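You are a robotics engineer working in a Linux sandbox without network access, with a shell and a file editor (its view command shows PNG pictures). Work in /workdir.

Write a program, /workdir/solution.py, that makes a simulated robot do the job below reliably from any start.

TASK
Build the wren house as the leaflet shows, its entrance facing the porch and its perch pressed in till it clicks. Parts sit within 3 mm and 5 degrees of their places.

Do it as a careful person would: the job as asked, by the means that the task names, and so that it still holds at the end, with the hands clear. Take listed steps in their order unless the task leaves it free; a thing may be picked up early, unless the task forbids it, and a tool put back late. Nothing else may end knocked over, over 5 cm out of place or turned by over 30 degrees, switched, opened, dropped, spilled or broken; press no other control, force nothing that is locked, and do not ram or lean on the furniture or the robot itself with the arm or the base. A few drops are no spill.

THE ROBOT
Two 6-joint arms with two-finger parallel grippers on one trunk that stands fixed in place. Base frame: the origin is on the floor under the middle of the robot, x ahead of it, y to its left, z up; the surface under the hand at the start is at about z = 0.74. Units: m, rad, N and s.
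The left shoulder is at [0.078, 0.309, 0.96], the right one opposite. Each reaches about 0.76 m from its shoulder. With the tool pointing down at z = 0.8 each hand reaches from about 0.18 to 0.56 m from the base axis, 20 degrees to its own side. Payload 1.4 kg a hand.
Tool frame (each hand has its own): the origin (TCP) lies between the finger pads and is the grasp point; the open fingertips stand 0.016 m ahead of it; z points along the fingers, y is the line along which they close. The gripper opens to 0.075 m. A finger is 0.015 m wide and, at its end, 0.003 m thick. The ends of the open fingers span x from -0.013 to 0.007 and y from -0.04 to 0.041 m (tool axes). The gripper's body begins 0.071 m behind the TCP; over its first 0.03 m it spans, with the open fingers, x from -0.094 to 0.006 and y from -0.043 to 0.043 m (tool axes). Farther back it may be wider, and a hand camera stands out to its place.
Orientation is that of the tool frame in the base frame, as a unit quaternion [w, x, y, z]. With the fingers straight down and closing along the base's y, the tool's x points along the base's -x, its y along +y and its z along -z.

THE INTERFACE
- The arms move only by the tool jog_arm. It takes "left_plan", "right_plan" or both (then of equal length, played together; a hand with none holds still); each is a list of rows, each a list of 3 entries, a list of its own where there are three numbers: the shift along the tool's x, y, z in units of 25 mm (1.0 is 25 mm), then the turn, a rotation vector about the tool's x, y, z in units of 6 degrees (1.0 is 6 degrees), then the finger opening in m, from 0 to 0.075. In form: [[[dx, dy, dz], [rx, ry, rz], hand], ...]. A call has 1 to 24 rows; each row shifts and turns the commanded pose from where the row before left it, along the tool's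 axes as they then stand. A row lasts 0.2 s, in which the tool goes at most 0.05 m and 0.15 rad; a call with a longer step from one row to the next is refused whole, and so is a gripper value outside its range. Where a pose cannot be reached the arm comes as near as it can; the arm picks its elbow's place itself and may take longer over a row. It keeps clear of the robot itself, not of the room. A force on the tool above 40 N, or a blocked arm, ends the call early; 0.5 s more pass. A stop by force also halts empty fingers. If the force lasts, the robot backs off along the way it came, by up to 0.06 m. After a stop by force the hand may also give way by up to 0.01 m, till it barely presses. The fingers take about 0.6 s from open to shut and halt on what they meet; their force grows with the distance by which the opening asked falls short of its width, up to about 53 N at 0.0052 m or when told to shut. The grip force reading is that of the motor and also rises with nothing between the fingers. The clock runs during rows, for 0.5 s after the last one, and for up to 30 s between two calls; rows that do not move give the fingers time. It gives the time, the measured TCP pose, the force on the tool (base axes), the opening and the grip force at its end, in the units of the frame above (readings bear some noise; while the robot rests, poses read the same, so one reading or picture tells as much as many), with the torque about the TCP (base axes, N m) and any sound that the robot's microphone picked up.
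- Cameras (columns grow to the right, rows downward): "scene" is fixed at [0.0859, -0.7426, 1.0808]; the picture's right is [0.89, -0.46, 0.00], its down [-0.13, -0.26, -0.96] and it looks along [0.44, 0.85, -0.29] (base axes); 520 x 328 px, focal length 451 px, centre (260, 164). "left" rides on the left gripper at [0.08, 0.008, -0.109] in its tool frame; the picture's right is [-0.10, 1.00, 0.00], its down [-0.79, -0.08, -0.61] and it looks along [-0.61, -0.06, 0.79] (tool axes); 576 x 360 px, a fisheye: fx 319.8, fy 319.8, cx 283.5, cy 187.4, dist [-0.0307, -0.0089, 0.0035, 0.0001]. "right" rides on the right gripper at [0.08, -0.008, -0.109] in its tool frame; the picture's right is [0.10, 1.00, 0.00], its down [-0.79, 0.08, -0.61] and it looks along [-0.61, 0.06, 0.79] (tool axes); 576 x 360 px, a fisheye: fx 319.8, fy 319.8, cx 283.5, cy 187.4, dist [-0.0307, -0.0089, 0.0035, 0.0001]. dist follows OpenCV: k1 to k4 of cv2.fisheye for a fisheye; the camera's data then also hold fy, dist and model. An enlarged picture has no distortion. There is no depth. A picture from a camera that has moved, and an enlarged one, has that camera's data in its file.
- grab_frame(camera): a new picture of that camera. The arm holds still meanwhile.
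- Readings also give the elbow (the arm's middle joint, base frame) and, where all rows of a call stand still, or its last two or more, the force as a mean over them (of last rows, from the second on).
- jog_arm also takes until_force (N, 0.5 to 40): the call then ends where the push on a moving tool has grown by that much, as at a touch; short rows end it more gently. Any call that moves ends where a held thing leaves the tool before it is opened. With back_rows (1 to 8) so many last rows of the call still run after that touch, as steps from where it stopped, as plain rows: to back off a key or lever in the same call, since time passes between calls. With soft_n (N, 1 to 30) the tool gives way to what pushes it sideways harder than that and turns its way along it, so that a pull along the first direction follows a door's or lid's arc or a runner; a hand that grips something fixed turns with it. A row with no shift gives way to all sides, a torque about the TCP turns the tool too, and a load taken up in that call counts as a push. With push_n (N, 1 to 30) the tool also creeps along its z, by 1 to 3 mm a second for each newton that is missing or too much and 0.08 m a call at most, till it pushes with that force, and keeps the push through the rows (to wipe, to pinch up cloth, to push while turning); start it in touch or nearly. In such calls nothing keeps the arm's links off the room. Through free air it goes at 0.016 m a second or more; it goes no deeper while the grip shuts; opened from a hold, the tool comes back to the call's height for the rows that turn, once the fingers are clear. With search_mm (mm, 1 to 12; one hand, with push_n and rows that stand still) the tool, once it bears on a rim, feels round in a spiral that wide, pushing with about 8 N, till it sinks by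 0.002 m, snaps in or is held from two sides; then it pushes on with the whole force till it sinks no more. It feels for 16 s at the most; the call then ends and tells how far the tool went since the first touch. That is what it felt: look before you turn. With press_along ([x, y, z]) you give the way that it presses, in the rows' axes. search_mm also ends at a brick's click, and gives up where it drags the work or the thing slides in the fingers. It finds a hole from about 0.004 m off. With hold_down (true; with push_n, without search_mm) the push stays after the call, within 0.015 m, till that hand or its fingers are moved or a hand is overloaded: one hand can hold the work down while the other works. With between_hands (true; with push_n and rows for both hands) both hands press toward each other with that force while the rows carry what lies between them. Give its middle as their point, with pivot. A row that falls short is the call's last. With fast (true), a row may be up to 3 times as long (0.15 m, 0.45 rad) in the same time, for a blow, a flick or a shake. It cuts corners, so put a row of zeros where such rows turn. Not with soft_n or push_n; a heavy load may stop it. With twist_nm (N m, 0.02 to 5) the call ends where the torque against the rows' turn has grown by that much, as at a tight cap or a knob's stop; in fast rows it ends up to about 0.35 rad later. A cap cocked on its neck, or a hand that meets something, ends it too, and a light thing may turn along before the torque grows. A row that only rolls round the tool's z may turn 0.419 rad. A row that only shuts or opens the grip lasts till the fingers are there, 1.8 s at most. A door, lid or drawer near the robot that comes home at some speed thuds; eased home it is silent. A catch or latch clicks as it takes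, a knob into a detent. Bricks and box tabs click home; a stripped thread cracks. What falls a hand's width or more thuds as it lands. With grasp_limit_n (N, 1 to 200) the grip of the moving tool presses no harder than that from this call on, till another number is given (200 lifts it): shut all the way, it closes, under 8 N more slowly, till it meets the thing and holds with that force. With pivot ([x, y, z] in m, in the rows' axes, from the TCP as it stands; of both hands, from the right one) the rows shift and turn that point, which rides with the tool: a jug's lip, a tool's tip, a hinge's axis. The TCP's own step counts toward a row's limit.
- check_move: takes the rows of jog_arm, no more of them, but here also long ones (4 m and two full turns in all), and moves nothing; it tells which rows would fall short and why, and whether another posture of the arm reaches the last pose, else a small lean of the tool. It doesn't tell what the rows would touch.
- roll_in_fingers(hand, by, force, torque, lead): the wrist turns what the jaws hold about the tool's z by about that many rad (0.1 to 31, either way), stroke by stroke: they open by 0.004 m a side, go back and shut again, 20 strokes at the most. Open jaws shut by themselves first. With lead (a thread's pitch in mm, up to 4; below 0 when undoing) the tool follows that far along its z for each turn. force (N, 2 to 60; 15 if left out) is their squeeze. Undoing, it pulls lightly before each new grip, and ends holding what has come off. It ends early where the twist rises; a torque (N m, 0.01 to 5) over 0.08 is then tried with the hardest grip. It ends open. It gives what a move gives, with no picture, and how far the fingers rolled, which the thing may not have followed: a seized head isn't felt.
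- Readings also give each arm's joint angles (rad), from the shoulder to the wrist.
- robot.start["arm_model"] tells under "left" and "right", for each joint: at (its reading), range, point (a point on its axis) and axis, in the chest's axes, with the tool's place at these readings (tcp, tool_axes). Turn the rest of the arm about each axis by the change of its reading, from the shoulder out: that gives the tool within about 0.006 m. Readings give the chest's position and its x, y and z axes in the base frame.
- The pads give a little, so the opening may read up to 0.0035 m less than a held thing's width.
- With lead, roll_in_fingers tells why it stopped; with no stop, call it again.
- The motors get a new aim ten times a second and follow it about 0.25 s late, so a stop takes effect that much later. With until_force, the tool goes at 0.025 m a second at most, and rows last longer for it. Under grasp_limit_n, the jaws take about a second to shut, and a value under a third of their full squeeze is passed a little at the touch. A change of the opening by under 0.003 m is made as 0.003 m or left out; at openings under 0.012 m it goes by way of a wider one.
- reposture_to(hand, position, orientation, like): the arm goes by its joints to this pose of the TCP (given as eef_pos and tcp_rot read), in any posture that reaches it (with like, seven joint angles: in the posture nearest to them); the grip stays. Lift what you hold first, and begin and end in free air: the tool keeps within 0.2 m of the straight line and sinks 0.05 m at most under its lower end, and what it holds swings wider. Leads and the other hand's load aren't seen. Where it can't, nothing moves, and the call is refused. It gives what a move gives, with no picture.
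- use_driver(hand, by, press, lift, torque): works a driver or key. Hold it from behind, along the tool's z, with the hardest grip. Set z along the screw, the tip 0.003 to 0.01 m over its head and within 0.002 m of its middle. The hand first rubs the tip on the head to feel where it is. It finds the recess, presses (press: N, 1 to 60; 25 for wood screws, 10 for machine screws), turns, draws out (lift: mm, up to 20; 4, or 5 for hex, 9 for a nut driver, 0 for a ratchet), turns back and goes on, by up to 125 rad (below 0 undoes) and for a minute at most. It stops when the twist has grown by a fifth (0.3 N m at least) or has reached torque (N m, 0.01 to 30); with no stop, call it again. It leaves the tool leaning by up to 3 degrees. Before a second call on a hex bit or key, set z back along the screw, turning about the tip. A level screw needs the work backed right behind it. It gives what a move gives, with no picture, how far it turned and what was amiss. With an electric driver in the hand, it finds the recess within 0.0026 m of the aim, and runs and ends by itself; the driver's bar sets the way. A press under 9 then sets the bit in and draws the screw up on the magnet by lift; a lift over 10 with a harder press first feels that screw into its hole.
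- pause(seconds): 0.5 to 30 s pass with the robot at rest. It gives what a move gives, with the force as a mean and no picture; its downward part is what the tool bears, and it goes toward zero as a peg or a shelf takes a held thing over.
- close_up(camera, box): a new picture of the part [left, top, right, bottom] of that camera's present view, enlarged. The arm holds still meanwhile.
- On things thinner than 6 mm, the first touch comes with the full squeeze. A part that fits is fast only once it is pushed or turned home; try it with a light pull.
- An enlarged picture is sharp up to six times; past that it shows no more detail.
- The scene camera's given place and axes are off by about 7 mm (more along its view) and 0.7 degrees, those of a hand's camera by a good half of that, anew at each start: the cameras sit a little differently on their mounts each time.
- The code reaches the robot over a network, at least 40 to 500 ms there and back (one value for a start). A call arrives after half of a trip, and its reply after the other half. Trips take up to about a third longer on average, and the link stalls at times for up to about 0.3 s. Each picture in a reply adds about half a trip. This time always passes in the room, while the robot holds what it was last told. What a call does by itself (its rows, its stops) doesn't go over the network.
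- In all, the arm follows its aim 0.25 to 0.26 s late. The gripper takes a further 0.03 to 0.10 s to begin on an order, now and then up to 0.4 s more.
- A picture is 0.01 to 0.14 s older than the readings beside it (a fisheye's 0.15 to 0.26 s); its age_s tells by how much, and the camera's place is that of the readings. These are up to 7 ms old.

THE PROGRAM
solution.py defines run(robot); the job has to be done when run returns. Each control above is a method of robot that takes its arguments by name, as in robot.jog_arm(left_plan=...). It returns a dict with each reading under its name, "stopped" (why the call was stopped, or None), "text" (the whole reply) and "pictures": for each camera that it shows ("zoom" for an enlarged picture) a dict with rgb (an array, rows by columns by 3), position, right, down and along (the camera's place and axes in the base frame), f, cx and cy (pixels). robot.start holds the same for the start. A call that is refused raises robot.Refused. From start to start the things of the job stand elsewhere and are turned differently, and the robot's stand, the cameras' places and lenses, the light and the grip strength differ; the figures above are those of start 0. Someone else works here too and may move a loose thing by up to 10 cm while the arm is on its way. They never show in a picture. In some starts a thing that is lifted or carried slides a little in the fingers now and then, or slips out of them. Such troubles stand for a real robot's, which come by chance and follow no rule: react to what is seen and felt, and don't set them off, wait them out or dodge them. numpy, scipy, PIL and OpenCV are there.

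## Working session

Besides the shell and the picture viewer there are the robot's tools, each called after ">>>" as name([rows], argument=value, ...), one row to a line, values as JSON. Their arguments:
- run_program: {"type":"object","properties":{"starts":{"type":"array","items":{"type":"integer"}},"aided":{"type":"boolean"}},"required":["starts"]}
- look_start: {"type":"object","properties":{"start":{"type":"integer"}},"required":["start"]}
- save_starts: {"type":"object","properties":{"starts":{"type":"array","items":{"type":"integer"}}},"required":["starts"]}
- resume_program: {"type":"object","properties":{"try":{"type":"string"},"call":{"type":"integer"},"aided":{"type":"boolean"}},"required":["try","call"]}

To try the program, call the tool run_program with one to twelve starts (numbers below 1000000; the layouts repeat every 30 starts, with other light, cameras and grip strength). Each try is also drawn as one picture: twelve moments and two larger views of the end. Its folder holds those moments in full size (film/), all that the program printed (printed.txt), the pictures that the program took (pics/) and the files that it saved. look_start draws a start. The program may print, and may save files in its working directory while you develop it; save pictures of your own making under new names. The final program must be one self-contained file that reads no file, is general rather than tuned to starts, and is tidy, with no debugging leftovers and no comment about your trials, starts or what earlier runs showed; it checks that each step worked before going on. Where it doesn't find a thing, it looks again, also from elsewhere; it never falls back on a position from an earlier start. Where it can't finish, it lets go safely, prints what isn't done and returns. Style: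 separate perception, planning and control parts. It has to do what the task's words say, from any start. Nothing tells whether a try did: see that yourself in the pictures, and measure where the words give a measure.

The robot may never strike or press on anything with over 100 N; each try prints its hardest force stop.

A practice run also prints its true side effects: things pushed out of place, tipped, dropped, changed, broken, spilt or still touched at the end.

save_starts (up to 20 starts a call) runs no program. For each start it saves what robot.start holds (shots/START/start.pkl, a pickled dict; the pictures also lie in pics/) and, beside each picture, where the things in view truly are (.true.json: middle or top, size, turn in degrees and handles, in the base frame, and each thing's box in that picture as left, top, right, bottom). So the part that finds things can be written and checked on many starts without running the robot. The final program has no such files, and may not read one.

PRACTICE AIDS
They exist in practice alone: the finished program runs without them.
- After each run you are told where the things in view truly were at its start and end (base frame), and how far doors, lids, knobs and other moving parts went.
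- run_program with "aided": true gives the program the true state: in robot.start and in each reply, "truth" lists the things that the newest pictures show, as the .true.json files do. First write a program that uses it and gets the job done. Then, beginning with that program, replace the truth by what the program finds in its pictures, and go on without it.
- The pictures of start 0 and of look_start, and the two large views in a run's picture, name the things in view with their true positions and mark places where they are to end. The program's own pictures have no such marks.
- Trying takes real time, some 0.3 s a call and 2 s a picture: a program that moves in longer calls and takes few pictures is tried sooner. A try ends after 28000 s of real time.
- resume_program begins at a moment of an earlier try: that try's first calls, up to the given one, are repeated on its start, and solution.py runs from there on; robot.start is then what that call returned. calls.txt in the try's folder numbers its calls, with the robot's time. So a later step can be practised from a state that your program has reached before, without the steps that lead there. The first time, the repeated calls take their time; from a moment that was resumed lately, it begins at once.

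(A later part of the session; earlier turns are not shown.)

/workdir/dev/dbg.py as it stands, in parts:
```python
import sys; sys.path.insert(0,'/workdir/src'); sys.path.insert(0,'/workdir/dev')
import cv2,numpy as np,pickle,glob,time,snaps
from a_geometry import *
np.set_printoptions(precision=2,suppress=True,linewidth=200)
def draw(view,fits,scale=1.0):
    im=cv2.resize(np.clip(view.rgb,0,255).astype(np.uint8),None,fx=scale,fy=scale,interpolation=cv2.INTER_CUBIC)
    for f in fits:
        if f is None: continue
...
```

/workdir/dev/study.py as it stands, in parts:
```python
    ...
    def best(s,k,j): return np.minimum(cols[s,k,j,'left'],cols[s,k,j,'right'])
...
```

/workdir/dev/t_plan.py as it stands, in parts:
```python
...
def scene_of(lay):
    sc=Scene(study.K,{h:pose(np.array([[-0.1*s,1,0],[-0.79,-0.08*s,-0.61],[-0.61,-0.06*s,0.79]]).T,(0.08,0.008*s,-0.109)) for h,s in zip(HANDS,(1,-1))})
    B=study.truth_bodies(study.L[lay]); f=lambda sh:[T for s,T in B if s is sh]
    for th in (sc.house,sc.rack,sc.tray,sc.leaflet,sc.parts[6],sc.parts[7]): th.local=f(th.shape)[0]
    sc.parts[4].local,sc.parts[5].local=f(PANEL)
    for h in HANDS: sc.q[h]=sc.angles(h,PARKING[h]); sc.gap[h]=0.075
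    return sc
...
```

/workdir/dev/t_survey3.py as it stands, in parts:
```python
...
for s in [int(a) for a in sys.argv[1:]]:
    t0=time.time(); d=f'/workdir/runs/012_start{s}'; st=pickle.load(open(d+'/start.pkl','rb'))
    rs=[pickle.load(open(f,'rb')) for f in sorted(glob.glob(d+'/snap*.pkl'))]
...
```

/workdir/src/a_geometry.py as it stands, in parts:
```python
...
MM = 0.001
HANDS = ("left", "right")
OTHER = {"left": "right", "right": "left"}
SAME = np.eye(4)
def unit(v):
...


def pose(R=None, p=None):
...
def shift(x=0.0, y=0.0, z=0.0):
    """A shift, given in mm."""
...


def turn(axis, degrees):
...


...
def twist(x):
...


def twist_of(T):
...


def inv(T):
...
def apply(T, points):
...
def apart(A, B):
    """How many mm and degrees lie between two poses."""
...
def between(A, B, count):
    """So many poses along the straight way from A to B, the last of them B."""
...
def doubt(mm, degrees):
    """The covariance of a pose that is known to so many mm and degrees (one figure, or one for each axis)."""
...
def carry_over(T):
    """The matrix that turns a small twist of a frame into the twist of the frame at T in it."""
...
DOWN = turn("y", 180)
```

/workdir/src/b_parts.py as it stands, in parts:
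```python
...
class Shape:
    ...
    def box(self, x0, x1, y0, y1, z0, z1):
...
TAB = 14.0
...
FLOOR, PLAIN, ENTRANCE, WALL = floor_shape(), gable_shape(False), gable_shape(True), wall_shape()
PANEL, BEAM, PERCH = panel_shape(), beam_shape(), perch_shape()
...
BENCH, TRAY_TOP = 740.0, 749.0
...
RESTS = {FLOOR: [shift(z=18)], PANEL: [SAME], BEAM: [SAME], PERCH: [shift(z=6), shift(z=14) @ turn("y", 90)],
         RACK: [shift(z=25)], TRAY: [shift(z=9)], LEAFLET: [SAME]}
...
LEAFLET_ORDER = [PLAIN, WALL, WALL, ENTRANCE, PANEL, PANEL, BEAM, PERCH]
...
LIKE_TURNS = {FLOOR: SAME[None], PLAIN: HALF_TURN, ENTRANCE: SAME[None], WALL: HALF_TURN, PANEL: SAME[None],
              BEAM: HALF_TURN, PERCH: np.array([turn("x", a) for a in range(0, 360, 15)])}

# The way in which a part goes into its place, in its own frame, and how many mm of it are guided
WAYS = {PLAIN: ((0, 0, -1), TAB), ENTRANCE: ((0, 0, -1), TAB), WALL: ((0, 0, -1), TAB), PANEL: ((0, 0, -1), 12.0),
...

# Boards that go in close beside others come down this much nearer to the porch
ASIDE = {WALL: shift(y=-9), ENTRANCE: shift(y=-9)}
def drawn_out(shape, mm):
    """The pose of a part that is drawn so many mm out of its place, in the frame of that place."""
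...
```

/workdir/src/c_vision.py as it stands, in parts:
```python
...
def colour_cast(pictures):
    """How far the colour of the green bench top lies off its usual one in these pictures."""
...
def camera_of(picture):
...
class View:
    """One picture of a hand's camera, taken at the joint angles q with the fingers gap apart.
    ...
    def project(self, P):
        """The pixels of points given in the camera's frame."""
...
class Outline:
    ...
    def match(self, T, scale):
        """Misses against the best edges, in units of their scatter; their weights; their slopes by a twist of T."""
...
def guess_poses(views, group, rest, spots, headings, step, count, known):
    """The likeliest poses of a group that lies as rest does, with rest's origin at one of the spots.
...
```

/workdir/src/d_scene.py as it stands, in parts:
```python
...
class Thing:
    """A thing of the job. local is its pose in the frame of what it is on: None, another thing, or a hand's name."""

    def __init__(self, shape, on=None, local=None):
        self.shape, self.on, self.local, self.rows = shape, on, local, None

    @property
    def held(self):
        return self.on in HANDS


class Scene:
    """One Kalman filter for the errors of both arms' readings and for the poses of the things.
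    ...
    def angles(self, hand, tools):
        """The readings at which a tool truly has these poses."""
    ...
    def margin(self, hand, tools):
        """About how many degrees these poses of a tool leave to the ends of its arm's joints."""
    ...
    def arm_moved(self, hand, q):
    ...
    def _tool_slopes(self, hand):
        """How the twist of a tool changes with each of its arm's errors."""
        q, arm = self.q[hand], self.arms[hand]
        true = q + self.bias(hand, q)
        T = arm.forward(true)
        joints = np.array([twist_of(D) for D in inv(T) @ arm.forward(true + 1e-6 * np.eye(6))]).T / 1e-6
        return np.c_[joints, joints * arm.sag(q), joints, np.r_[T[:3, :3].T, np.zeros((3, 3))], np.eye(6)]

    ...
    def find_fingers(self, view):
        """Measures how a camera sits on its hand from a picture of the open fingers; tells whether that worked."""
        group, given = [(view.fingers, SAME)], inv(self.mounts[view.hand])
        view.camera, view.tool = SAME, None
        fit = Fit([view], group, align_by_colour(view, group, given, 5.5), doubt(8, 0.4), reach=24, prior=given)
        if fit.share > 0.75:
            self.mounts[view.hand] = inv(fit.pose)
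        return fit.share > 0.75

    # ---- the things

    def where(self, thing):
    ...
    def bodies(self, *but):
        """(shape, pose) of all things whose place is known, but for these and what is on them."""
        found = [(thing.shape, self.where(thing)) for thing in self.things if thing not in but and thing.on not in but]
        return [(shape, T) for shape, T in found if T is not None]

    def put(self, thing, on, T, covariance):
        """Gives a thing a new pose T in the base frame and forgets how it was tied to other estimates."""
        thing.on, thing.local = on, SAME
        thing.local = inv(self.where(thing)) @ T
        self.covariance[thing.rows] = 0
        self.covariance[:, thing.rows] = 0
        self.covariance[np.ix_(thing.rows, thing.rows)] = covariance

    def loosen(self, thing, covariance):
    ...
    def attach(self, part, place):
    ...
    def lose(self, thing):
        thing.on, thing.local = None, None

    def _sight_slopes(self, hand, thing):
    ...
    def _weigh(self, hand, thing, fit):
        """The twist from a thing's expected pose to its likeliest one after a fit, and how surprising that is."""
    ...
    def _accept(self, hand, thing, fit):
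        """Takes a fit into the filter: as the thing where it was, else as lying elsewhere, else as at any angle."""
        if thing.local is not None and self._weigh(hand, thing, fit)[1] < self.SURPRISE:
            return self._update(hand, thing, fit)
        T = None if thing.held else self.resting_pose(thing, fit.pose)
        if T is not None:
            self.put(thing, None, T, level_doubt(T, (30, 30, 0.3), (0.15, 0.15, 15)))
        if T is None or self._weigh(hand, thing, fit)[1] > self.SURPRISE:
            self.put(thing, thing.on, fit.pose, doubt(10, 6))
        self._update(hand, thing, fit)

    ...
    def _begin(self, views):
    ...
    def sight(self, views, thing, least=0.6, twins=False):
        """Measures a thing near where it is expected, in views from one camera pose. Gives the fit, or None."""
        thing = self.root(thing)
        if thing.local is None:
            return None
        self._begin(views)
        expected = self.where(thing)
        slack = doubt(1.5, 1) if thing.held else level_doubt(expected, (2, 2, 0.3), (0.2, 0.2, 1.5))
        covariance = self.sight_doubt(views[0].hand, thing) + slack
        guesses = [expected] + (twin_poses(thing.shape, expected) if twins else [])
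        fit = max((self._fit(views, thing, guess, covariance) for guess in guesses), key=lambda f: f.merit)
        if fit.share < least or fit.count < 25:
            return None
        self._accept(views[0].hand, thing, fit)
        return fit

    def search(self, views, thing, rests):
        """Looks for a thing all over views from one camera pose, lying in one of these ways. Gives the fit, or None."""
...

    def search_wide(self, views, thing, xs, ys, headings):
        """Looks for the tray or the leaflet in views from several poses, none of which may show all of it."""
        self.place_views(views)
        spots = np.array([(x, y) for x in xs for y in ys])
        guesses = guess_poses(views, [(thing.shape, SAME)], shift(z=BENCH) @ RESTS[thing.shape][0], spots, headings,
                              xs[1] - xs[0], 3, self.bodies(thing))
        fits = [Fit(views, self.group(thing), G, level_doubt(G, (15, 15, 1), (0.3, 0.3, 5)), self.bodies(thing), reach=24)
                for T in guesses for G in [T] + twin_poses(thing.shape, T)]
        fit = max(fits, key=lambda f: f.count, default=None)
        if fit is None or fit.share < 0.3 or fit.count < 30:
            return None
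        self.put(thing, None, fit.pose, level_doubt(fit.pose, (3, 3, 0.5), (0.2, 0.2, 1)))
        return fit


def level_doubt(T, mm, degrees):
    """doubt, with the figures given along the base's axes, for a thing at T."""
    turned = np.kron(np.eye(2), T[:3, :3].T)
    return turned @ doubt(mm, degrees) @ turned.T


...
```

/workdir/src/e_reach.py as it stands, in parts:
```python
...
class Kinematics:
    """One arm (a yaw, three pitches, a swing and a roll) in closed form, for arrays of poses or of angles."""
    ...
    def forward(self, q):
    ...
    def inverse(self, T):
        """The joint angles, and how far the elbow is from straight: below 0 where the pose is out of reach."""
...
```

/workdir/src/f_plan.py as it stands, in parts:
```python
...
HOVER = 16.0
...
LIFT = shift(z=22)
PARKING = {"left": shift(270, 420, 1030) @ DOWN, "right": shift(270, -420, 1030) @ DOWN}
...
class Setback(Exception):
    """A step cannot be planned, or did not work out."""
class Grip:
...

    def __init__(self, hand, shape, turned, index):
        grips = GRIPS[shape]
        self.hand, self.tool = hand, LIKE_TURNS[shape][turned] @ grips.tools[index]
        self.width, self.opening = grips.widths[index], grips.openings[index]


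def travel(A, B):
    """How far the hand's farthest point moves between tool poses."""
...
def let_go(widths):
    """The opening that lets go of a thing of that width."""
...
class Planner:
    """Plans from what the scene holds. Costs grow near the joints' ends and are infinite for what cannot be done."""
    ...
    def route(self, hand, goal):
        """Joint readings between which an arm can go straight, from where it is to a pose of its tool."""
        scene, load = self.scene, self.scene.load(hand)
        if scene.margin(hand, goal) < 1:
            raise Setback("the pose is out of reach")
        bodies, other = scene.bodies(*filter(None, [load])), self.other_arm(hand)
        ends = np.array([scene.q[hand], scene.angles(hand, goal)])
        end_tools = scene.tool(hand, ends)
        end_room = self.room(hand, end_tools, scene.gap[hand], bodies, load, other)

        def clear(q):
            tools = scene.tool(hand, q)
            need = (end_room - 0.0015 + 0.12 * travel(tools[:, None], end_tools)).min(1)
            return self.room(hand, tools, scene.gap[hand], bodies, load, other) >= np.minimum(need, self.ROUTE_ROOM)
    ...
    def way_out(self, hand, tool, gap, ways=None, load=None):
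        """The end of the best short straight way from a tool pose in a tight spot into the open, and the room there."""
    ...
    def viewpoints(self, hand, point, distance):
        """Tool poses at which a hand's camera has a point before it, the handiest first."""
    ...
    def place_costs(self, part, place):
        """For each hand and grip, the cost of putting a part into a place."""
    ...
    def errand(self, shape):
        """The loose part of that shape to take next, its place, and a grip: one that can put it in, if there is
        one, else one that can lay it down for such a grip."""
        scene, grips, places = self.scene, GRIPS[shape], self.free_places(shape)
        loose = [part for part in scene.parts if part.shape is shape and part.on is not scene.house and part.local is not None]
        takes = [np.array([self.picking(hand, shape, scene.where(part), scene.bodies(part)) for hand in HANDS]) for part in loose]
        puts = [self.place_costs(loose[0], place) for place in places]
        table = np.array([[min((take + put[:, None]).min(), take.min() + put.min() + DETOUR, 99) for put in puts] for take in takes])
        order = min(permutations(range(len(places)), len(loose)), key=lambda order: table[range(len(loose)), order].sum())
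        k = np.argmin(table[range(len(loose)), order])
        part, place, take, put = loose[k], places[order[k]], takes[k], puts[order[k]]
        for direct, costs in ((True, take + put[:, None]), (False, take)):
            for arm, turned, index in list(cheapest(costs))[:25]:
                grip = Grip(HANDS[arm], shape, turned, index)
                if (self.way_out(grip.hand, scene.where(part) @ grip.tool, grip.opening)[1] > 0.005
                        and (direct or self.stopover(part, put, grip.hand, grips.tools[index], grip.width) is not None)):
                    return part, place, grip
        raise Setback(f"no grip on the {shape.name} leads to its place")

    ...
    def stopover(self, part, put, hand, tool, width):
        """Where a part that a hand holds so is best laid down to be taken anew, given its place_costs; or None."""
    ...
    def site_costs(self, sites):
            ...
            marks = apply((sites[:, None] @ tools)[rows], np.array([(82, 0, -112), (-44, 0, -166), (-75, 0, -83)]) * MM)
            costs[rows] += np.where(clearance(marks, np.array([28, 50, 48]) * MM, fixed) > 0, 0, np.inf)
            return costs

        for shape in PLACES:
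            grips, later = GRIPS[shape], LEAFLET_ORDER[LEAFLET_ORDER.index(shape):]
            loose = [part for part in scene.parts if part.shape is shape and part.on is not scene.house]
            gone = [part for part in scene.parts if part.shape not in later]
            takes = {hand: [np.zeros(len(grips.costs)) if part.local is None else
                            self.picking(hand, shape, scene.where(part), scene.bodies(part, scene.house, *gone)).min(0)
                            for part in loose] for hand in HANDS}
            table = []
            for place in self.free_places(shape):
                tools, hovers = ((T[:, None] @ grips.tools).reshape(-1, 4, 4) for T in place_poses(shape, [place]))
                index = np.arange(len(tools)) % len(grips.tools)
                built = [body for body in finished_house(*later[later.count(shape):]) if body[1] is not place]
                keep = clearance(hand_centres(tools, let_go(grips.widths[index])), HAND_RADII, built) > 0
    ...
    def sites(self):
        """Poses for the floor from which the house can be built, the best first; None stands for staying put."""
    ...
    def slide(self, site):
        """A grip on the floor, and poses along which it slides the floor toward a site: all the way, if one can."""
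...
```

```bash
cd /workdir/src; python - <<'E'
s=open('b_parts.py').read()
a=s.index("# The way in which a part goes"); b=s.index("# Boards that go in close")
s=s[:a]+'''# The way in which a part goes into its place, in its own frame; how many mm of it are guided; the points that lead
WAYS = {PLAIN: ((0, 0, -1), TAB, [(-28, 0, -TAB), (28, 0, -TAB)]), WALL: ((0, 0, -1), TAB, [(-20, 0, -TAB), (20, 0, -TAB)]),
        PANEL: ((0, 0, -1), 12.0, [(11, -50, 0), (11, 50, 0)]), BEAM: ((0, 0, -1), 14.0, [(0, -50, 0), (0, 50, 0)]),
        PERCH: ((1, 0, 0), 9.0, [(9, 0, 0)])}
WAYS[ENTRANCE] = WAYS[PLAIN]

'''+s[b:]
open('b_parts.py','w').write(s)

s=open('d_scene.py').read()
s=s.replace('''    """A thing of the job. local is its pose in the frame of what it is on: None, another thing, or a hand's name."""

    def __init__(self, shape, on=None, local=None):
        self.shape, self.on, self.local, self.rows = shape, on, local, None
''','''    """A thing of the job. local is its pose in the frame of what it is on: None, another thing, or a hand's name.

    A missing thing is no longer at that pose, or has not been found yet.
    """

    def __init__(self, shape, on=None, local=None):
        self.shape, self.on, self.local, self.missing, self.rows = shape, on, local, local is None, None
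''')
s=s.replace('''        thing.on, thing.local = on, SAME
        thing.local''','''        thing.on, thing.local, thing.missing = on, SAME, False
        thing.local''')
s=s.replace('''        thing.on, thing.local = None, None
''','''        if thing.local is not None:
            self.put(thing, None, self.where(thing), doubt(50, 30))
        thing.missing = True

    def grasp(self, thing, hand):
        """The fingers have shut on a thing and drawn it to their middle."""
        local = inv(self.tool(hand)) @ self.where(thing)
        self.put(thing, hand, self.where(thing), carry_over(local) @ doubt(1, 1.5) @ carry_over(local).T)
''')
s=s.replace('''        if thing.local is not None and self._weigh(hand, thing, fit)[1] < self.SURPRISE:''','''        if not thing.missing and self._weigh(hand, thing, fit)[1] < self.SURPRISE:''')
s=s.replace('''        if thing.local is None:
            return None
        self._begin(views)
        expected''','''        if thing.missing:
            return None
        self._begin(views)
        expected''')
s=s.replace('''        found = [(thing.shape, self.where(thing)) for thing in self.things if thing not in but and thing.on not in but]
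''','''        found = [(thing.shape, self.where(thing)) for thing in self.things
                 if not any(other is thing or other is thing.on for other in but if other is not None)]
''')
s=s.replace('''def level_doubt(''','''    def take_stock(self, views):
        """Finds all the things in views from several poses: first those that show how the arms err."""
        present = dict(self.q)
        for things in ([self.house, self.rack], [self.tray] + self.parts[4:7], self.parts[7:]):
            if things[0] is self.tray:
                self.search_wide([view for view in views if view.hand == "right"], self.tray, (0.25, 0.6), (-0.45, 0.05), (0, 180), 0.014)
                self.search_wide(views, self.leaflet, (0.48, 0.85), (-0.3, 0.4), (-120, -59), 0.02)
            for view in views:
                for thing in things:
                    if not thing.missing:
                        self.sight([view], thing)
                    elif thing is not self.tray and view.hand == ("left" if thing is self.rack else "right"):
                        self.search([view], thing, RESTS[thing.shape][:1])
        for hand, q in present.items():
            self.arm_moved(hand, q)


def level_doubt(''')
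s=s.replace('''        return fit


    def take_stock''','''        return fit

    def take_stock''')
s=s.replace('''    def search_wide(self, views, thing, xs, ys, headings):''','''    def search_wide(self, views, thing, xs, ys, headings, step):''')
s=s.replace('''        spots = np.array([(x, y) for x in xs for y in ys])
        guesses = guess_poses(views, [(thing.shape, SAME)], shift(z=BENCH) @ RESTS[thing.shape][0], spots, headings,
                              xs[1] - xs[0], 3, self.bodies(thing))
''','''        spots = np.mgrid[xs[0]:xs[1]:step, ys[0]:ys[1]:step].reshape(2, -1).T
        guesses = guess_poses(views, [(thing.shape, SAME)], shift(z=BENCH) @ RESTS[thing.shape][0], spots,
                              range(*headings, 6), step, 3, self.bodies(thing))
''')
open('d_scene.py','w').write(s)
s=open('f_plan.py').read()
s=s.replace("scene.bodies(*filter(None, [load]))","scene.bodies(load)")
s=s.replace("part.on is not scene.house and part.local is not None]","part.on is not scene.house and not part.missing]")
s=s.replace("np.zeros(len(grips.costs)) if part.local is None else","np.zeros(len(grips.costs)) if part.missing else")
open('f_plan.py','w').write(s)
s=open('../dev/t_plan.py').read()
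s=s.replace("    for h in HANDS: sc.q[h]=sc.angles","    for th in sc.things: th.missing=False\n    for h in HANDS: sc.q[h]=sc.angles")
open('../dev/t_plan.py','w').write(s)
E
cat > g_control.py <<'E'
from f_plan import *

# ======================================================================================================================
# Control: the arms, the fingers and the cameras
# ======================================================================================================================

OPEN, SHUT = 0.075, 0.0
FINGER_BOX = [118, 60, 458, 330]


def read_pose(reply, hand):
    w, x, y, z = reply[hand + "_tcp_rot"]
    return pose(Rotation.from_quat([x, y, z, w]).as_matrix(), reply[hand + "_eef_pos"])


class Control:
    """Talks to the robot and passes its readings on to the scene. The poses that it is given are true ones."""

    def __init__(self, robot):
        self.robot, start = robot, robot.start
        self.mounts = {hand: inv(read_pose(start, hand)) @ camera_of(start["pictures"][hand]) for hand in HANDS}
        self.scene = Scene({hand: Kinematics(start, hand) for hand in HANDS}, self.mounts)
        self.lenses = {hand: View(start["pictures"][hand], (0, 0), hand, None, OPEN) for hand in HANDS}
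        self.first_pictures = {hand: [start["pictures"][hand]] for hand in HANDS}
        self.casts, self.clicked = {}, False
        self.openings = {hand: float(np.clip(start[hand + "_finger_gap"], SHUT, OPEN)) for hand in HANDS}
        self._note(start)

    def _note(self, reply):
        self.reply = reply
        self.clicked |= "click" in reply["text"].lower()
        for hand in HANDS:
            self.scene.arm_moved(hand, self.scene.arms[hand].inverse(read_pose(reply, hand))[0])
            self.scene.gap[hand] = max(reply[hand + "_finger_gap"], 0.0)

    def _play(self, paths, **options):
        """Plays a path of joint readings, one for each row, with each hand named; tells whether it ran through."""
        plans = {}
        for hand, path in paths.items():
            tools = self.scene.arms[hand].forward(np.vstack([self.scene.q[hand], path]))
            steps = np.array([twist_of(step) for step in inv(tools[:-1]) @ tools[1:]])
            steps[np.abs(steps) < 1e-7] = 0
            plans[hand + "_plan"] = [[(x[:3] / 0.025).tolist(), (x[3:] / np.radians(6)).tolist(), self.openings[hand]] for x in steps]
        for first in range(0, len(steps), 24):
            try:
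                self._note(self.robot.jog_arm(**{key: rows[first:first + 24] for key, rows in plans.items()}, **options))
            except self.robot.Refused as refusal:
                raise Setback(f"a move was refused: {refusal}")
            self._check_loads()
            if self.reply["stopped"]:
                return False
        return True

    def _check_loads(self):
        for hand in HANDS:
            load = self.scene.load(hand)
            if load is not None and self.openings[hand] == SHUT and self.scene.gap[hand] < 0.003:
                self.scene.lose(load)
                raise Setback(f"the {load.shape.name} slipped out of the fingers")

    def follow(self, hand, way):
        """Goes along a route, easing into and out of each of its legs."""
        arm, path = self.scene.arms[hand], []
        longest = np.array([0.03 if self.scene.load(hand) else 0.04, 0.13])
        for a, b in zip(way, way[1:]):
            tools = arm.forward(np.linspace(a, b, 13))
            steps = np.array([twist_of(step) for step in inv(tools[:-1]) @ tools[1:]]).reshape(-1, 2, 3)
            rows = 12 * (np.linalg.norm(steps, axis=2) / longest).max()
            count = np.arange(1, int(np.ceil(rows)) + 3)
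            shares = np.minimum(np.minimum(count, count[::-1]), 3)
            path += list(a + np.cumsum(shares)[:, None] / shares.sum() * (b - a))
        if not self._play({hand: path + path[-1:]}):
            raise Setback(f"the {hand} arm was stopped on its way: {self.reply['stopped']}")

    def line(self, hand, tools, step):
        """Joint readings on straight lines through these poses of a tool, at most step apart."""
        now = self.scene.tool(hand)
        poses = []
        for T in tools:
            poses += list(between(now, T, int(travel(now, T) / step) + 1))
            now = T
        if self.scene.margin(hand, np.array(poses)).min() < 0.3:
            raise Setback("a straight move is out of reach")
        return self.scene.angles(hand, np.array(poses))

    def move(self, hand, *tools, step=0.012, **options):
        """Goes straight to one pose after another; tells whether nothing stopped it."""
        return self._play({hand: self.line(hand, tools, step)}, **options)

    def settle(self, hand, tool, miss, tolerance):
        """Goes straight to a pose and corrects till miss() is within the tolerance, as far as friction allows."""
        for _ in range(5):
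            if not self.move(hand, tool):
                raise Setback(f"the {hand} hand met something: {self.reply['stopped']}")
            if miss() < tolerance:
                break

    def nudge(self, shifts):
        """Shifts the command of each hand named by a vector in the base frame; tells whether nothing stopped it."""
        targets = {hand: self.scene.angles(hand, pose(None, vector) @ self.scene.tool(hand)) for hand, vector in shifts.items()}
        return self._play({hand: [q] * 3 for hand, q in targets.items()})

    def fingers(self, hand, opening):
        opening = float(min(opening, OPEN))
        if opening != self.openings[hand]:
            self.openings[hand] = opening
            self._play({hand: [self.scene.q[hand]]})

    def force(self, hand):
        return np.array(self.reply.get(hand + "_mean force", self.reply[hand + "_force"]))

    def box_round(self, hand, points):
        """The part of a hand's picture that shows these points, or None if that is most of it."""
        lens = self.lenses[hand]
        pixels = lens.project(apply(inv(self.scene.tool(hand) @ self.scene.mounts[hand]), points))
        half = np.maximum((pixels.max(0) - pixels.min(0)).max() / 2 + 30, 90)
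        if 2 * half > lens.size[1] - 20:
            return None
        middle = np.clip((pixels.max(0) + pixels.min(0)) / 2, half, lens.size - half)
        return [int(v) for v in np.r_[middle - half, middle + half]]

    def look(self, hand, box=None):
        """A view from a hand's camera, whole or of that box."""
        reply = self.robot.grab_frame(camera=hand) if box is None else self.robot.close_up(camera=hand, box=box)
        picture = reply["pictures"][hand if box is None else "zoom"]
        if len(self.first_pictures[hand]) < 4:
            self.first_pictures[hand].append(picture)
            self.casts[hand] = colour_cast(self.first_pictures[hand])
        q = self.scene.arms[hand].inverse(camera_of(picture) @ inv(self.mounts[hand]))[0]
        return View(picture, self.casts[hand], hand, q, self.scene.gap[hand])
E
cat > h_job.py <<'E'
from g_control import *

# ======================================================================================================================
# The job
# ======================================================================================================================


def overview(x, y, z, heading):
    return shift(x, y, z) @ turn("z", heading) @ DOWN


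OVERVIEWS = {"right": [overview(340, -30, 980, 42), overview(430, -220, 965, 10), overview(260, -240, 980, 0)],
             "left": [overview(360, 130, 990, -28), overview(410, 340, 990, 0), overview(270, 340, 1000, 0)]}
FINGERTIPS = np.array([(0, -15, 16), (0, 15, 16)]) * MM


class Builder:
    """Builds the house step by step, and looks after each step whether it worked."""

    def __init__(self, robot):
        self.control = Control(robot)
        self.scene = self.control.scene
        self.planner = Planner(self.scene)
        self.site, self.place, self.attempts = None, None, 0

    # ---- moving and looking

    def go(self, hand, tool):
        self.control.follow(hand, self.planner.route(hand, tool))

    def park(self, hand):
        if travel(self.scene.tool(hand), PARKING[hand]) > 0.08:
            self.go(hand, PARKING[hand])

    def withdraw(self, hand, ways=None):
        scene = self.scene
        self.control.move(hand, self.planner.way_out(hand, scene.tool(hand), scene.gap[hand], ways, scene.load(hand))[0])

    def views(self, hand, *things):
        """A whole picture of a hand's camera, or an enlarged one where that holds all of the things."""
        points = np.vstack([apply(self.scene.where(thing), thing.shape.skin) for thing in things])
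        return [self.control.look(hand, self.control.box_round(hand, points))]

    def see(self, hand, thing, views=None, twins=False):
        """Measures a thing that should be in view."""
        root = self.scene.root(thing)
        if self.scene.sight(views or self.views(hand, root, thing), thing, twins=twins) is None:
            self.scene.lose(root)
            raise Setback(f"the {root.shape.name} is not where it was")

    def survey(self):
        views = []
        self.park("left")
        for hand, tools in OVERVIEWS.items():
            self.control.fingers(hand, OPEN)
            measured = False
            for tool in tools:
                self.go(hand, tool)
                views.append(self.control.look(hand))
                measured = measured or self.scene.find_fingers(self.control.look(hand, FINGER_BOX))
        self.scene.take_stock(views)

    def find(self, thing):
        """Searches for a thing: round its last place, if it had one, and then all over the bench."""
        scene, stations = self.scene, []
        hands = sorted(HANDS, key=lambda hand: scene.load(hand) is not None)
        if thing.local is not None:
            point = np.r_[scene.where(thing)[:2, 3], BENCH * MM]
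            near = min(hands, key=lambda hand: np.linalg.norm(scene.tool(hand)[:3, 3] - point))
            stations += [(near, None)] + [(near, tool) for tool in self.planner.viewpoints(near, point, 0.33)[:3]]
        stations += [(hand, tool) for hand in hands for tool in OVERVIEWS[hand]]
        for hand, tool in stations:
            try:
                if tool is not None:
                    self.park(OTHER[hand])
                    self.go(hand, tool)
                    if scene.load(hand) is None:
                        self.control.fingers(hand, OPEN)
            except Setback:
                continue
            views = [self.control.look(hand)]
            for other in (scene.house, scene.rack, scene.tray):
                scene.sight(views, other)
            if scene.search(views, thing, RESTS[thing.shape]):
                return
        raise Setback(f"the {thing.shape.name} is not to be found")

    # ---- taking and letting go

    def take(self, thing, grip):
        """Shuts the fingers on a thing."""
        scene, control, hand = self.scene, self.control, grip.hand

        def miss():
            return np.abs(apply(scene.tool(hand), FINGERTIPS) - apply(scene.where(thing) @ grip.tool, FINGERTIPS)).max()

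        self.park(OTHER[hand])
        planned = scene.where(thing) @ grip.tool
        hover = self.planner.way_out(hand, planned, grip.opening)[0]
        if scene.gap[hand] > grip.opening:
            control.fingers(hand, grip.opening)
        self.go(hand, hover)
        control.fingers(hand, grip.opening)
        self.see(hand, thing, twins=True)
        tool = scene.where(thing) @ grip.tool
        if travel(planned, tool) > 0.025 or np.linalg.norm((tool - planned)[:3, 3]) > 0.012:
            raise Setback(f"the {thing.shape.name} lies otherwise than it seemed")
        hover = tool @ inv(planned) @ hover
        control.move(hand, hover, pose(tool[:3, :3], tool[:3, 3] + 0.005 * unit((hover - tool)[:3, 3])), step=0.01)
        self.see(hand, thing)
        control.settle(hand, scene.where(thing) @ grip.tool, miss, 0.001)
        control.fingers(hand, SHUT)
        if not -0.0035 < scene.gap[hand] - grip.width < 0.002:
            control.fingers(hand, grip.opening)
            control.move(hand, hover)
            raise Setback(f"the fingers missed the {thing.shape.name}")
        scene.grasp(thing, hand)

    def release(self, thing, opening=None):
        scene, hand = self.scene, thing.on
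        T = scene.where(thing)
        scene.put(thing, None, T, doubt(2, 2))
        self.control.fingers(hand, opening or let_go(scene.gap[hand]))

    def see_load(self, hand, views):
        load = self.scene.load(hand)
        self.scene.loosen(load, carry_over(load.local) @ doubt((1, 0.2, 1), (0.3, 1.5, 0.3)) @ carry_over(load.local).T)
        if self.scene.sight(views, load) is None:
            raise Setback(f"the {load.shape.name} is not seen in the hand")

    # ---- the steps

    def lay_floor(self):
        """Slides the floor to where the hands can build on it."""
        scene, house = self.scene, self.scene.house
        for site in self.planner.sites()[:12]:
            if site is None:
                self.site = scene.where(house)
                return
            try:
                grip, path = self.planner.slide(site)
            except Setback:
                continue
            self.take(house, grip)
            self.control.move(grip.hand, *(shift(z=0.5) @ path @ inv(house.local))[::-3][::-1], step=0.02)
            self.release(house, grip.opening)
            self.withdraw(grip.hand, [(0, 0, 1)])
            self.see(grip.hand, house)
            if max(apart(scene.where(house), site)) < 8:
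                self.site = scene.where(house)
            return
        raise Setback("the floor can be brought nowhere to build on")

    def fetch(self, shape):
        part, self.place, grip = self.planner.errand(shape)
        self.take(part, grip)
        self.withdraw(grip.hand, [(0, 0, 1)])

    def lay_down(self, part):
        """Lays a part where it can be taken with a better grip."""
        scene, hand = self.scene, part.on
        self.see_load(hand, self.views(hand, part))
        T = self.planner.stopover(part, self.planner.place_costs(part, self.place), hand, inv(part.local), scene.gap[hand])
        if T is None:
            raise Setback(f"the {part.shape.name} can be laid down nowhere")
        self.go(hand, LIFT @ T @ inv(part.local))
        views = [self.control.look(hand)]
        for thing in (scene.tray, scene.house):
            scene.sight(views, thing)
        self.control.move(hand, shift(z=6) @ T @ inv(part.local))
        self.control.move(hand, shift(z=-1.5) @ T @ inv(part.local), step=0.002)
        self.release(part)
        self.withdraw(hand)

    def deliver(self, part):
        """Puts a held part into its place."""
        scene, control, hand, shape = self.scene, self.control, part.on, part.shape
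        seat = self.planner.seat(part, self.place)
        if seat is None:
            return self.lay_down(part)
        way, guided, leads = np.array(WAYS[shape][0]), WAYS[shape][1], np.array(WAYS[shape][2]) * MM

        def tool(out, aside=SAME):
            return scene.where(scene.house) @ aside @ seat @ drawn_out(shape, out) @ inv(part.local)

        def offsets():
            return apply(inv(scene.where(scene.house) @ seat) @ scene.where(part), leads) - leads

        def miss():
            return np.linalg.norm(np.cross(offsets(), way), axis=1).max()

        def see_both():
            views = [control.look(hand)]
            self.see(hand, scene.house, views)
            self.see_load(hand, views if shape is not PERCH else self.views(hand, part))

        aside = ASIDE.get(shape, SAME)
        if shape is PERCH:
            self.back_house(hand, tool(0))
        self.go(hand, tool(guided + HOVER, aside))
        see_both()
        if travel(scene.tool(hand), tool(guided + HOVER, aside)) > 0.03:
            return
        control.move(hand, tool(guided + 10, aside), tool(guided + 5, twist(twist_of(aside) / 4)))
        see_both()
        control.settle(hand, tool(guided + 2), miss, 0.0008)
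        control.move(hand, tool(-2), step=0.003, until_force=10)
        if shape is PERCH:
            self.press_perch(hand, offsets)
        left = -(offsets() @ way).min()
        if left > 0.0025:
            control.move(hand, tool(guided + 6))
            raise Setback(f"the {shape.name} did not go in, by {left / MM:.0f} mm")
        self.release(part)
        self.withdraw(hand)
        self.check(hand, part, seat)

    def back_house(self, hand, tool):
        scene, backer = self.scene, OTHER[hand]
        self.control.fingers(backer, SHUT)
        backing = self.planner.backing(hand, tool)
        self.go(backer, scene.where(scene.house) @ shift(y=25) @ backing)
        scene.sight([self.control.look(backer)], scene.house)
        self.control.move(backer, scene.where(scene.house) @ shift(y=4) @ backing)
        self.control.move(backer, scene.where(scene.house) @ shift(y=-1) @ backing, step=0.002)

    def press_perch(self, hand, offsets):
        scene, control = self.scene, self.control
        along, pressed = scene.where(scene.house)[:3, 1], 0
        while not control.clicked and pressed < 10:
            pressed += 1
            if not control.nudge({hand: 0.002 * along, OTHER[hand]: -0.002 * along}):
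                break
        control.nudge({hand: -0.0015 * pressed * along, OTHER[hand]: 0.0015 * pressed * along})

    def check(self, hand, part, seat):
        scene = self.scene
        scene.put(part, None, scene.where(scene.house) @ seat, doubt(3, 3))
        views = [self.control.look(hand)]
        self.see(hand, scene.house, views)
        self.see(hand, part, views)
        mm, degrees = min(apart(scene.where(scene.house) @ seat @ like, scene.where(part)) for like in LIKE_TURNS[part.shape])
        if mm > 2.5 or degrees > 4 and part.shape is not PERCH:
            raise Setback(f"the {part.shape.name} sits {mm:.1f} mm and {degrees:.1f} degrees off its place")
        scene.attach(part, seat)

    def left_to_do(self):
        left = list(LEAFLET_ORDER)
        for part in self.scene.parts:
            if part.on is self.scene.house:
                left.remove(part.shape)
        return left

    def step(self):
        scene, shape = self.scene, self.left_to_do()[0]
        needed = [scene.house, scene.rack] + [part for part in scene.parts if part.shape is shape]
        missing = [thing for thing in needed if thing.missing]
        held = [part for part in scene.parts if part.held]
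        if missing:
            self.find(missing[0])
        elif held:
            self.deliver(held[0])
        elif self.site is None:
            self.lay_floor()
        else:
            self.fetch(shape)

    def build(self):
        self.survey()
        setbacks = 0
        while self.left_to_do() and setbacks < 6:
            try:
                self.step()
            except Setback as setback:
                print(setback)
                setbacks += 1
        for hand in HANDS:
            self.withdraw(hand)
            self.park(hand)


def run(robot):
    Builder(robot).build()
E
cat > build.py <<'E'
"""Joins the modules into one file: python build.py OUT [dev]"""
import glob, re, sys
parts=[re.sub(r'^from [a-z]_\w+ import \*\n','',open(f).read(),flags=re.M).strip('\n') for f in sorted(glob.glob('/workdir/src/[a-z]_*.py'))]
text='\n\n\n'.join(parts)+'\n'
if 'dev' in sys.argv[2:]: text+='\n\nimport sys; sys.path.insert(0,"/workdir/dev"); import hooks; run = hooks.wrap(globals())\n'
open(sys.argv[1],'w').write(text); print(text.count('\n'),'lines')
E
cat > ../dev/hooks.py <<'E'
"""Development hooks: log calls, draw fits."""
import sys,time,pickle,traceback,cv2,numpy as np,os
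def wrap(G):
    run0=G['run']; np.set_printoptions(precision=1,suppress=True,linewidth=220)
    def run(robot):
        out=sys.stdout; log=open('log.txt','w',buffering=1); sys.stdout=log; os.makedirs('v',exist_ok=True)
        S={'n':0,'b':None,'calls':0}; MM=1e-3
        def md(x): return np.r_[x[:3]*1e3,np.degrees(x[3:])]
        def nm(a):
            if isinstance(a,G['Thing']): return a.shape.name
            if isinstance(a,G['Shape']): return a.name
            if isinstance(a,str): return a
            if isinstance(a,G['Grip']): return 'grip%s'%md(G['twist_of'](a.tool))
            return ''
        def trace(cls,name):
            f=getattr(cls,name,None)
            if f is None: return
            def g(self,*a,**k):
                S['b']=self; print('%6.1f #%d %s %s'%(self.control.reply['time'],S['calls'],name.upper(),' '.join(nm(x) for x in a)))
                if name in('fetch','deliver','lay_floor','find') and G.get('STOP_AT') and G['STOP_AT'](name,a): raise KeyboardInterrupt
                return f(self,*a,**k)
            setattr(cls,name,g)
        for n,f in list(vars(G['Builder']).items()):
            if callable(f) and n not in('__init__','go','views','see','see_load','left_to_do','step','park'): trace(G['Builder'],n)
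        note=G['Control']._note
        def _note(self,r):
            q0=dict(self.scene.q); note(self,r); S['calls']+=1
            extra=[l for l in r['text'].split('\n') if not l.startswith(('left_','right_','time','chest','left joints','right joints'))]
            for h in G['HANDS']:
                if h in S.get('hands',()):
                    T=self.scene.tool(h); e=md(G['twist_of'](G['inv'](self.scene.tool(h,S['goal'][h]))@T))
                    print('       %s p%s lag%s F%s gap %.1f %s'%(h[0],T[:3,3]*1e3,e,self.force(h),self.scene.gap[h]*1e3,S.get('opt') or ''),r['stopped'] or '',' / '.join(extra))
        G['Control']._note=_note
        play=G['Control']._play
        def _play(self,paths,**k):
            S['hands']=list(paths); S['goal']={h:np.array(p[-1]) for h,p in paths.items()}; S['opt']=k
            return play(self,paths,**k)
        G['Control']._play=_play
        look=G['Control'].look
        def _look(self,hand,box=None):
            v=look(self,hand,box); S['n']+=1; S['calls']+=1; v.n=S['n']; v.im=np.clip(v.rgb,0,255).astype(np.uint8).copy(); cv2.imwrite('v/%03d.jpg'%v.n,v.im[...,::-1]); return v
        G['Control'].look=_look
        def draw(f):
            for o in f.outlines:
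                v=o.view; miss,w,_=o.match(f.pose,0); px=v.project(G['apply'](o.to_camera@f.pose,o.points))
                for p,m,ww,c in zip(px,miss,w,o.crease):
                    ok=abs(m)<1.3 and ww>0.03
                    if ok or not c: cv2.circle(v.im,tuple(np.round(np.clip(p,-9e3,9e3)*16).astype(int).tolist()),12,(0,255,0) if ok else (255,0,255),-1,cv2.LINE_AA,4)
                cv2.imwrite('v/%03d.jpg'%v.n,v.im[...,::-1])
        fit0=G['Scene']._fit
        def _fit(self,*a,**k):
            f=fit0(self,*a,**k); S.setdefault('fits',[]).append(f); return f
        G['Scene']._fit=_fit
        def seen(name):
            f0=getattr(G['Scene'],name)
            def g(self,views,thing,*a,**k):
                root=self.root(thing); S['fits']=[]; h=views[0].hand; miss=root.missing
                if name=='sight' and miss: return None
                before=None if root.local is None else G['inv'](self.tool(h,views[0].q))@self.where(root)
                if os.path.exists('/workdir/dev/KEEP'):
                    pickle.dump(dict(name=name,views=[{k:getattr(v,k) for k in('n','hand','q')} for v in views],state=dump(self),thing=self.things.index(thing)),open('v/%03d_%s_%d.pkl'%(views[0].n,name,self.things.index(thing)),'wb'))
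                f=f0(self,views,thing,*a,**k); best=f or max(S['fits'],key=lambda f:f.merit,default=None)
                d='' if f is None or before is None else md(G['twist_of'](G['inv'](before)@G['inv'](self.tool(h,views[0].q))@self.where(root)))
                if best is not None and (f or name=='sight'): draw(best)
                if best is not None and (best.count or f): print('         v%03d %s %s %s %.2f/%d'%(views[0].n,name,root.shape.name,'ok' if f else 'FAIL',best.share,best.count),d)
                return f
            setattr(G['Scene'],name,g)
        def dump(sc):
            return dict(errors=sc.errors,cov=sc.covariance,q=sc.q,gap=sc.gap,mounts=sc.mounts,things=[(t.on if not isinstance(t.on,G['Thing']) else sc.things.index(t.on),t.local,t.missing) for t in sc.things])
        for n in('sight','search','search_wide'): seen(n)
        ff=G['Scene'].find_fingers
        def find_fingers(self,v):
            m=self.mounts[v.hand]; r=ff(self,v); print('         v%03d fingers'%v.n,r,md(G['twist_of'](G['inv'](m)@self.mounts[v.hand]))); return r
        G['Scene'].find_fingers=find_fingers
        def say(*a,**k):
            print('!!',*a,**k); print(*a,file=out,**k)
        G['print']=say
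        pickle.dump(robot.start,open('start.pkl','wb'))
        t0=time.process_time()
        try: run0(robot)
        except KeyboardInterrupt: pass
        except Exception: traceback.print_exc(file=log); print(traceback.format_exc()[-300:],file=out)
        if S['b']:
            sc=S['b'].scene; pickle.dump(dump(sc),open('end.pkl','wb'))
            print('errors',{h:np.degrees(sc.errors[h][:12]) for h in sc.errors},'cpu',time.process_time()-t0)
        sys.stdout=out
    return run
E
touch ../dev/KEEP; python build.py ../solution.py dev; cd ..; python -c "import solution"; grep -n "def _accept" -A14 src/d_scene.py
```

```text
1979 lines
193:    def _accept(self, hand, thing, fit):
194-        """Takes a fit into the filter: as the thing where it was, else as lying elsewhere, else as at any angle."""
195-        if not thing.missing and self._weigh(hand, thing, fit)[1] < self.SURPRISE:
196-            return self._update(hand, thing, fit)
197-        T = None if thing.held else self.resting_pose(thing, fit.pose)
198-        if T is not None:
199-            self.put(thing, None, T, level_doubt(T, (30, 30, 0.3), (0.15, 0.15, 15)))
200-        if T is None or self._weigh(hand, thing, fit)[1] > self.SURPRISE:
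201-            self.put(thing, thing.on, fit.pose, doubt(10, 6))
202-        self._update(hand, thing, fit)
203-
204-    def support(self, point):
205-        """The height in mm of what lies under a point: the house's floor, the tray or the bench."""
206-        for thing in (self.house, self.tray):
207-            if thing.local is not None and not thing.held:
```

>>> run_program(starts=[61,73,88])

```text
start 61: the program ran to its end; ended at 2 s after 1 calls; force stops 0; side effects: none; picture: runs/014_start61/film.png
truly, at the start (base frame, m): wren house floor middle [0.454, -0.018, 0.749], turned 101.0 degrees; plain gable middle [0.495, 0.239, 0.828], turned -100.0 degrees; entrance gable middle [0.426, 0.251, 0.828], turned -100.0 degrees; wren house wall middle [0.352, 0.264, 0.803], turned -100.0 degrees; roof panel middle [0.451, -0.229, 0.759], turned -95.0 degrees; wren house wall middle [0.283, 0.277, 0.803], turned -100.0 degrees; roof panel middle [0.481, -0.355, 0.759], turned -116.0 degrees; ridge beam middle [0.295, -0.24, 0.758], turned -5.0 degrees; perch middle [0.347, -0.282, 0.755], turned 144.0 degrees; roof parts board middle [0.391, -0.283, 0.751], turned -95.0 degrees; slotted wall board middle [0.387, 0.258, 0.752], turned -100.0 degrees
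truly, at the end (base frame, m): wren house floor middle [0.454, -0.018, 0.749], turned 101.0 degrees; plain gable middle [0.495, 0.239, 0.828], turned -100.0 degrees; entrance gable middle [0.426, 0.251, 0.828], turned -100.0 degrees; wren house wall middle [0.352, 0.264, 0.803], turned -100.0 degrees; roof panel middle [0.451, -0.229, 0.759], turned -95.0 degrees; wren house wall middle [0.283, 0.277, 0.803], turned -100.0 degrees; roof panel middle [0.481, -0.355, 0.759], turned -116.0 degrees; ridge beam middle [0.295, -0.24, 0.758], turned -5.0 degrees; perch middle [0.347, -0.282, 0.755], turned 144.0 degrees; roof parts board middle [0.391, -0.283, 0.751], turned -95.0 degrees; slotted wall board middle [0.387, 0.258, 0.752], turned -100.0 degrees
^^^^
  File "solution.py", line 1722, in go
    self.control.follow(hand, self.planner.route(hand, tool))
                              ~~~~~~~~~~~~~~~~~~^^^^^^^^^^^^
  File "solution.py", line 1316, in route
    raise Setback("the pose is out of reach")
<run_path>.Setback: the pose is out of reach

start 73: the program ran to its end; ended at 2 s after 1 calls; force stops 0; side effects: none; picture: runs/014_start73/film.png
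truly, at the start (base frame, m): wren house floor middle [0.306, 0.092, 0.749], turned 50.0 degrees; plain gable middle [0.447, 0.375, 0.828], turned -93.0 degrees; entrance gable middle [0.377, 0.379, 0.828], turned -93.0 degrees; wren house wall middle [0.302, 0.384, 0.803], turned -93.0 degrees; roof panel middle [0.393, -0.119, 0.759], turned 57.0 degrees; wren house wall middle [0.232, 0.388, 0.803], turned -93.0 degrees; roof panel middle [0.419, -0.306, 0.759], turned 68.0 degrees; ridge beam middle [0.234, -0.128, 0.758], turned 172.0 degrees; perch middle [0.267, -0.302, 0.755], turned 58.0 degrees; roof parts board middle [0.338, -0.206, 0.751], turned -94.0 degrees; slotted wall board middle [0.337, 0.382, 0.752], turned -93.0 degrees; wren house leaflet middle [0.636, 0.046, 0.873], turned -95.0 degrees
truly, at the end (base frame, m): wren house floor middle [0.306, 0.092, 0.749], turned 50.0 degrees; plain gable middle [0.447, 0.375, 0.828], turned -93.0 degrees; entrance gable middle [0.377, 0.379, 0.828], turned -93.0 degrees; wren house wall middle [0.302, 0.384, 0.803], turned -93.0 degrees; roof panel middle [0.393, -0.119, 0.759], turned 57.0 degrees; wren house wall middle [0.232, 0.388, 0.803], turned -93.0 degrees; roof panel middle [0.419, -0.306, 0.759], turned 68.0 degrees; ridge beam middle [0.234, -0.128, 0.758], turned 172.0 degrees; perch middle [0.267, -0.302, 0.755], turned 58.0 degrees; roof parts board middle [0.338, -0.206, 0.751], turned -94.0 degrees; slotted wall board middle [0.337, 0.382, 0.752], turned -93.0 degrees; wren house leaflet middle [0.636, 0.046, 0.873], turned -95.0 degrees
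^^^^
  File "solution.py", line 1722, in go
    self.control.follow(hand, self.planner.route(hand, tool))
                              ~~~~~~~~~~~~~~~~~~^^^^^^^^^^^^
  File "solution.py", line 1316, in route
    raise Setback("the pose is out of reach")
<run_path>.Setback: the pose is out of reach

start 88: the program ran to its end; ended at 2 s after 1 calls; force stops 0; side effects: none; picture: runs/014_start88/film.png
truly, at the start (base frame, m): wren house floor middle [0.477, 0.165, 0.749], turned 17.0 degrees; plain gable middle [0.551, 0.47, 0.828], turned -89.0 degrees; entrance gable middle [0.481, 0.469, 0.828], turned -89.0 degrees; wren house wall middle [0.406, 0.468, 0.803], turned -89.0 degrees; roof panel middle [0.453, -0.035, 0.759], turned -177.0 degrees; wren house wall middle [0.336, 0.466, 0.803], turned -89.0 degrees; roof panel middle [0.532, -0.206, 0.759], turned -119.0 degrees; ridge beam middle [0.341, -0.076, 0.758], turned 0.0 degrees; perch middle [0.405, -0.161, 0.755], turned -111.0 degrees; roof parts board middle [0.441, -0.11, 0.751], turned -90.0 degrees; slotted wall board middle [0.441, 0.468, 0.752], turned -89.0 degrees
truly, at the end (base frame, m): wren house floor middle [0.477, 0.165, 0.749], turned 17.0 degrees; plain gable middle [0.551, 0.47, 0.828], turned -89.0 degrees; entrance gable middle [0.481, 0.469, 0.828], turned -89.0 degrees; wren house wall middle [0.406, 0.468, 0.803], turned -89.0 degrees; roof panel middle [0.453, -0.035, 0.759], turned -177.0 degrees; wren house wall middle [0.336, 0.466, 0.803], turned -89.0 degrees; roof panel middle [0.532, -0.206, 0.759], turned -119.0 degrees; ridge beam middle [0.341, -0.076, 0.758], turned 0.0 degrees; perch middle [0.405, -0.161, 0.755], turned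 -111.0 degrees; roof parts board middle [0.441, -0.11, 0.751], turned -90.0 degrees; slotted wall board middle [0.441, 0.468, 0.752], turned -89.0 degrees
^^^^
  File "solution.py", line 1722, in go
    self.control.follow(hand, self.planner.route(hand, tool))
                              ~~~~~~~~~~~~~~~~~~^^^^^^^^^^^^
  File "solution.py", line 1316, in route
    raise Setback("the pose is out of reach")
<run_path>.Setback: the pose is out of reach
```

```bash
cd /workdir/dev; python - <<'E'
from t_plan import *
sc=scene_of(0)
for h,rows in (('right',[(340,-30,980,42),(430,-220,965,10),(260,-240,980,0),(270,-420,1030,0)]),('left',[(360,130,990,-28),(410,340,990,0),(270,340,1000,0),(270,420,1030,0)])):
    for x,y,z,a in rows: print(h,x,y,z,[round(float(sc.margin(h,shift(x,y,z)@turn('z',a)@DOWN@turn('y',t)))) for t in (0,-5,-10,-15,-20)],np.degrees(sc.angles(h,shift(x,y,z)@turn('z',a)@DOWN)))
E
```

```text
right 340 -30 980 [-1, 8, 15, 23, 30] [43.76 38.32 51.15 88.99 90.    1.76]
right 430 -220 965 [5, 13, 20, 27, 34] [11.96 34.29 61.27 82.92 90.    1.96]
right 260 -240 980 [13, 16, 20, 23, 27] [ 13.8   -4.97 108.31  75.59  89.99  13.8 ]
right 270 -420 1030 [1, 5, 9, 13, 17] [-25.32   2.35  89.62  86.89  90.01 -25.32]
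left 360 130 990 [4, 11, 17, 24, 30] [29.38 26.   68.46 84.11 90.    1.38]
left 410 340 990 [3, 10, 16, 23, 30] [-5.78 27.88 65.63 85.05 90.   -5.78]
left 270 340 1000 [8, 12, 16, 20, 24] [ -8.93  -3.6  102.48  80.04  90.    -8.93]
left 270 420 1030 [1, 5, 9, 13, 17] [-25.28   2.31  89.65  86.89  90.01 -25.28]
```

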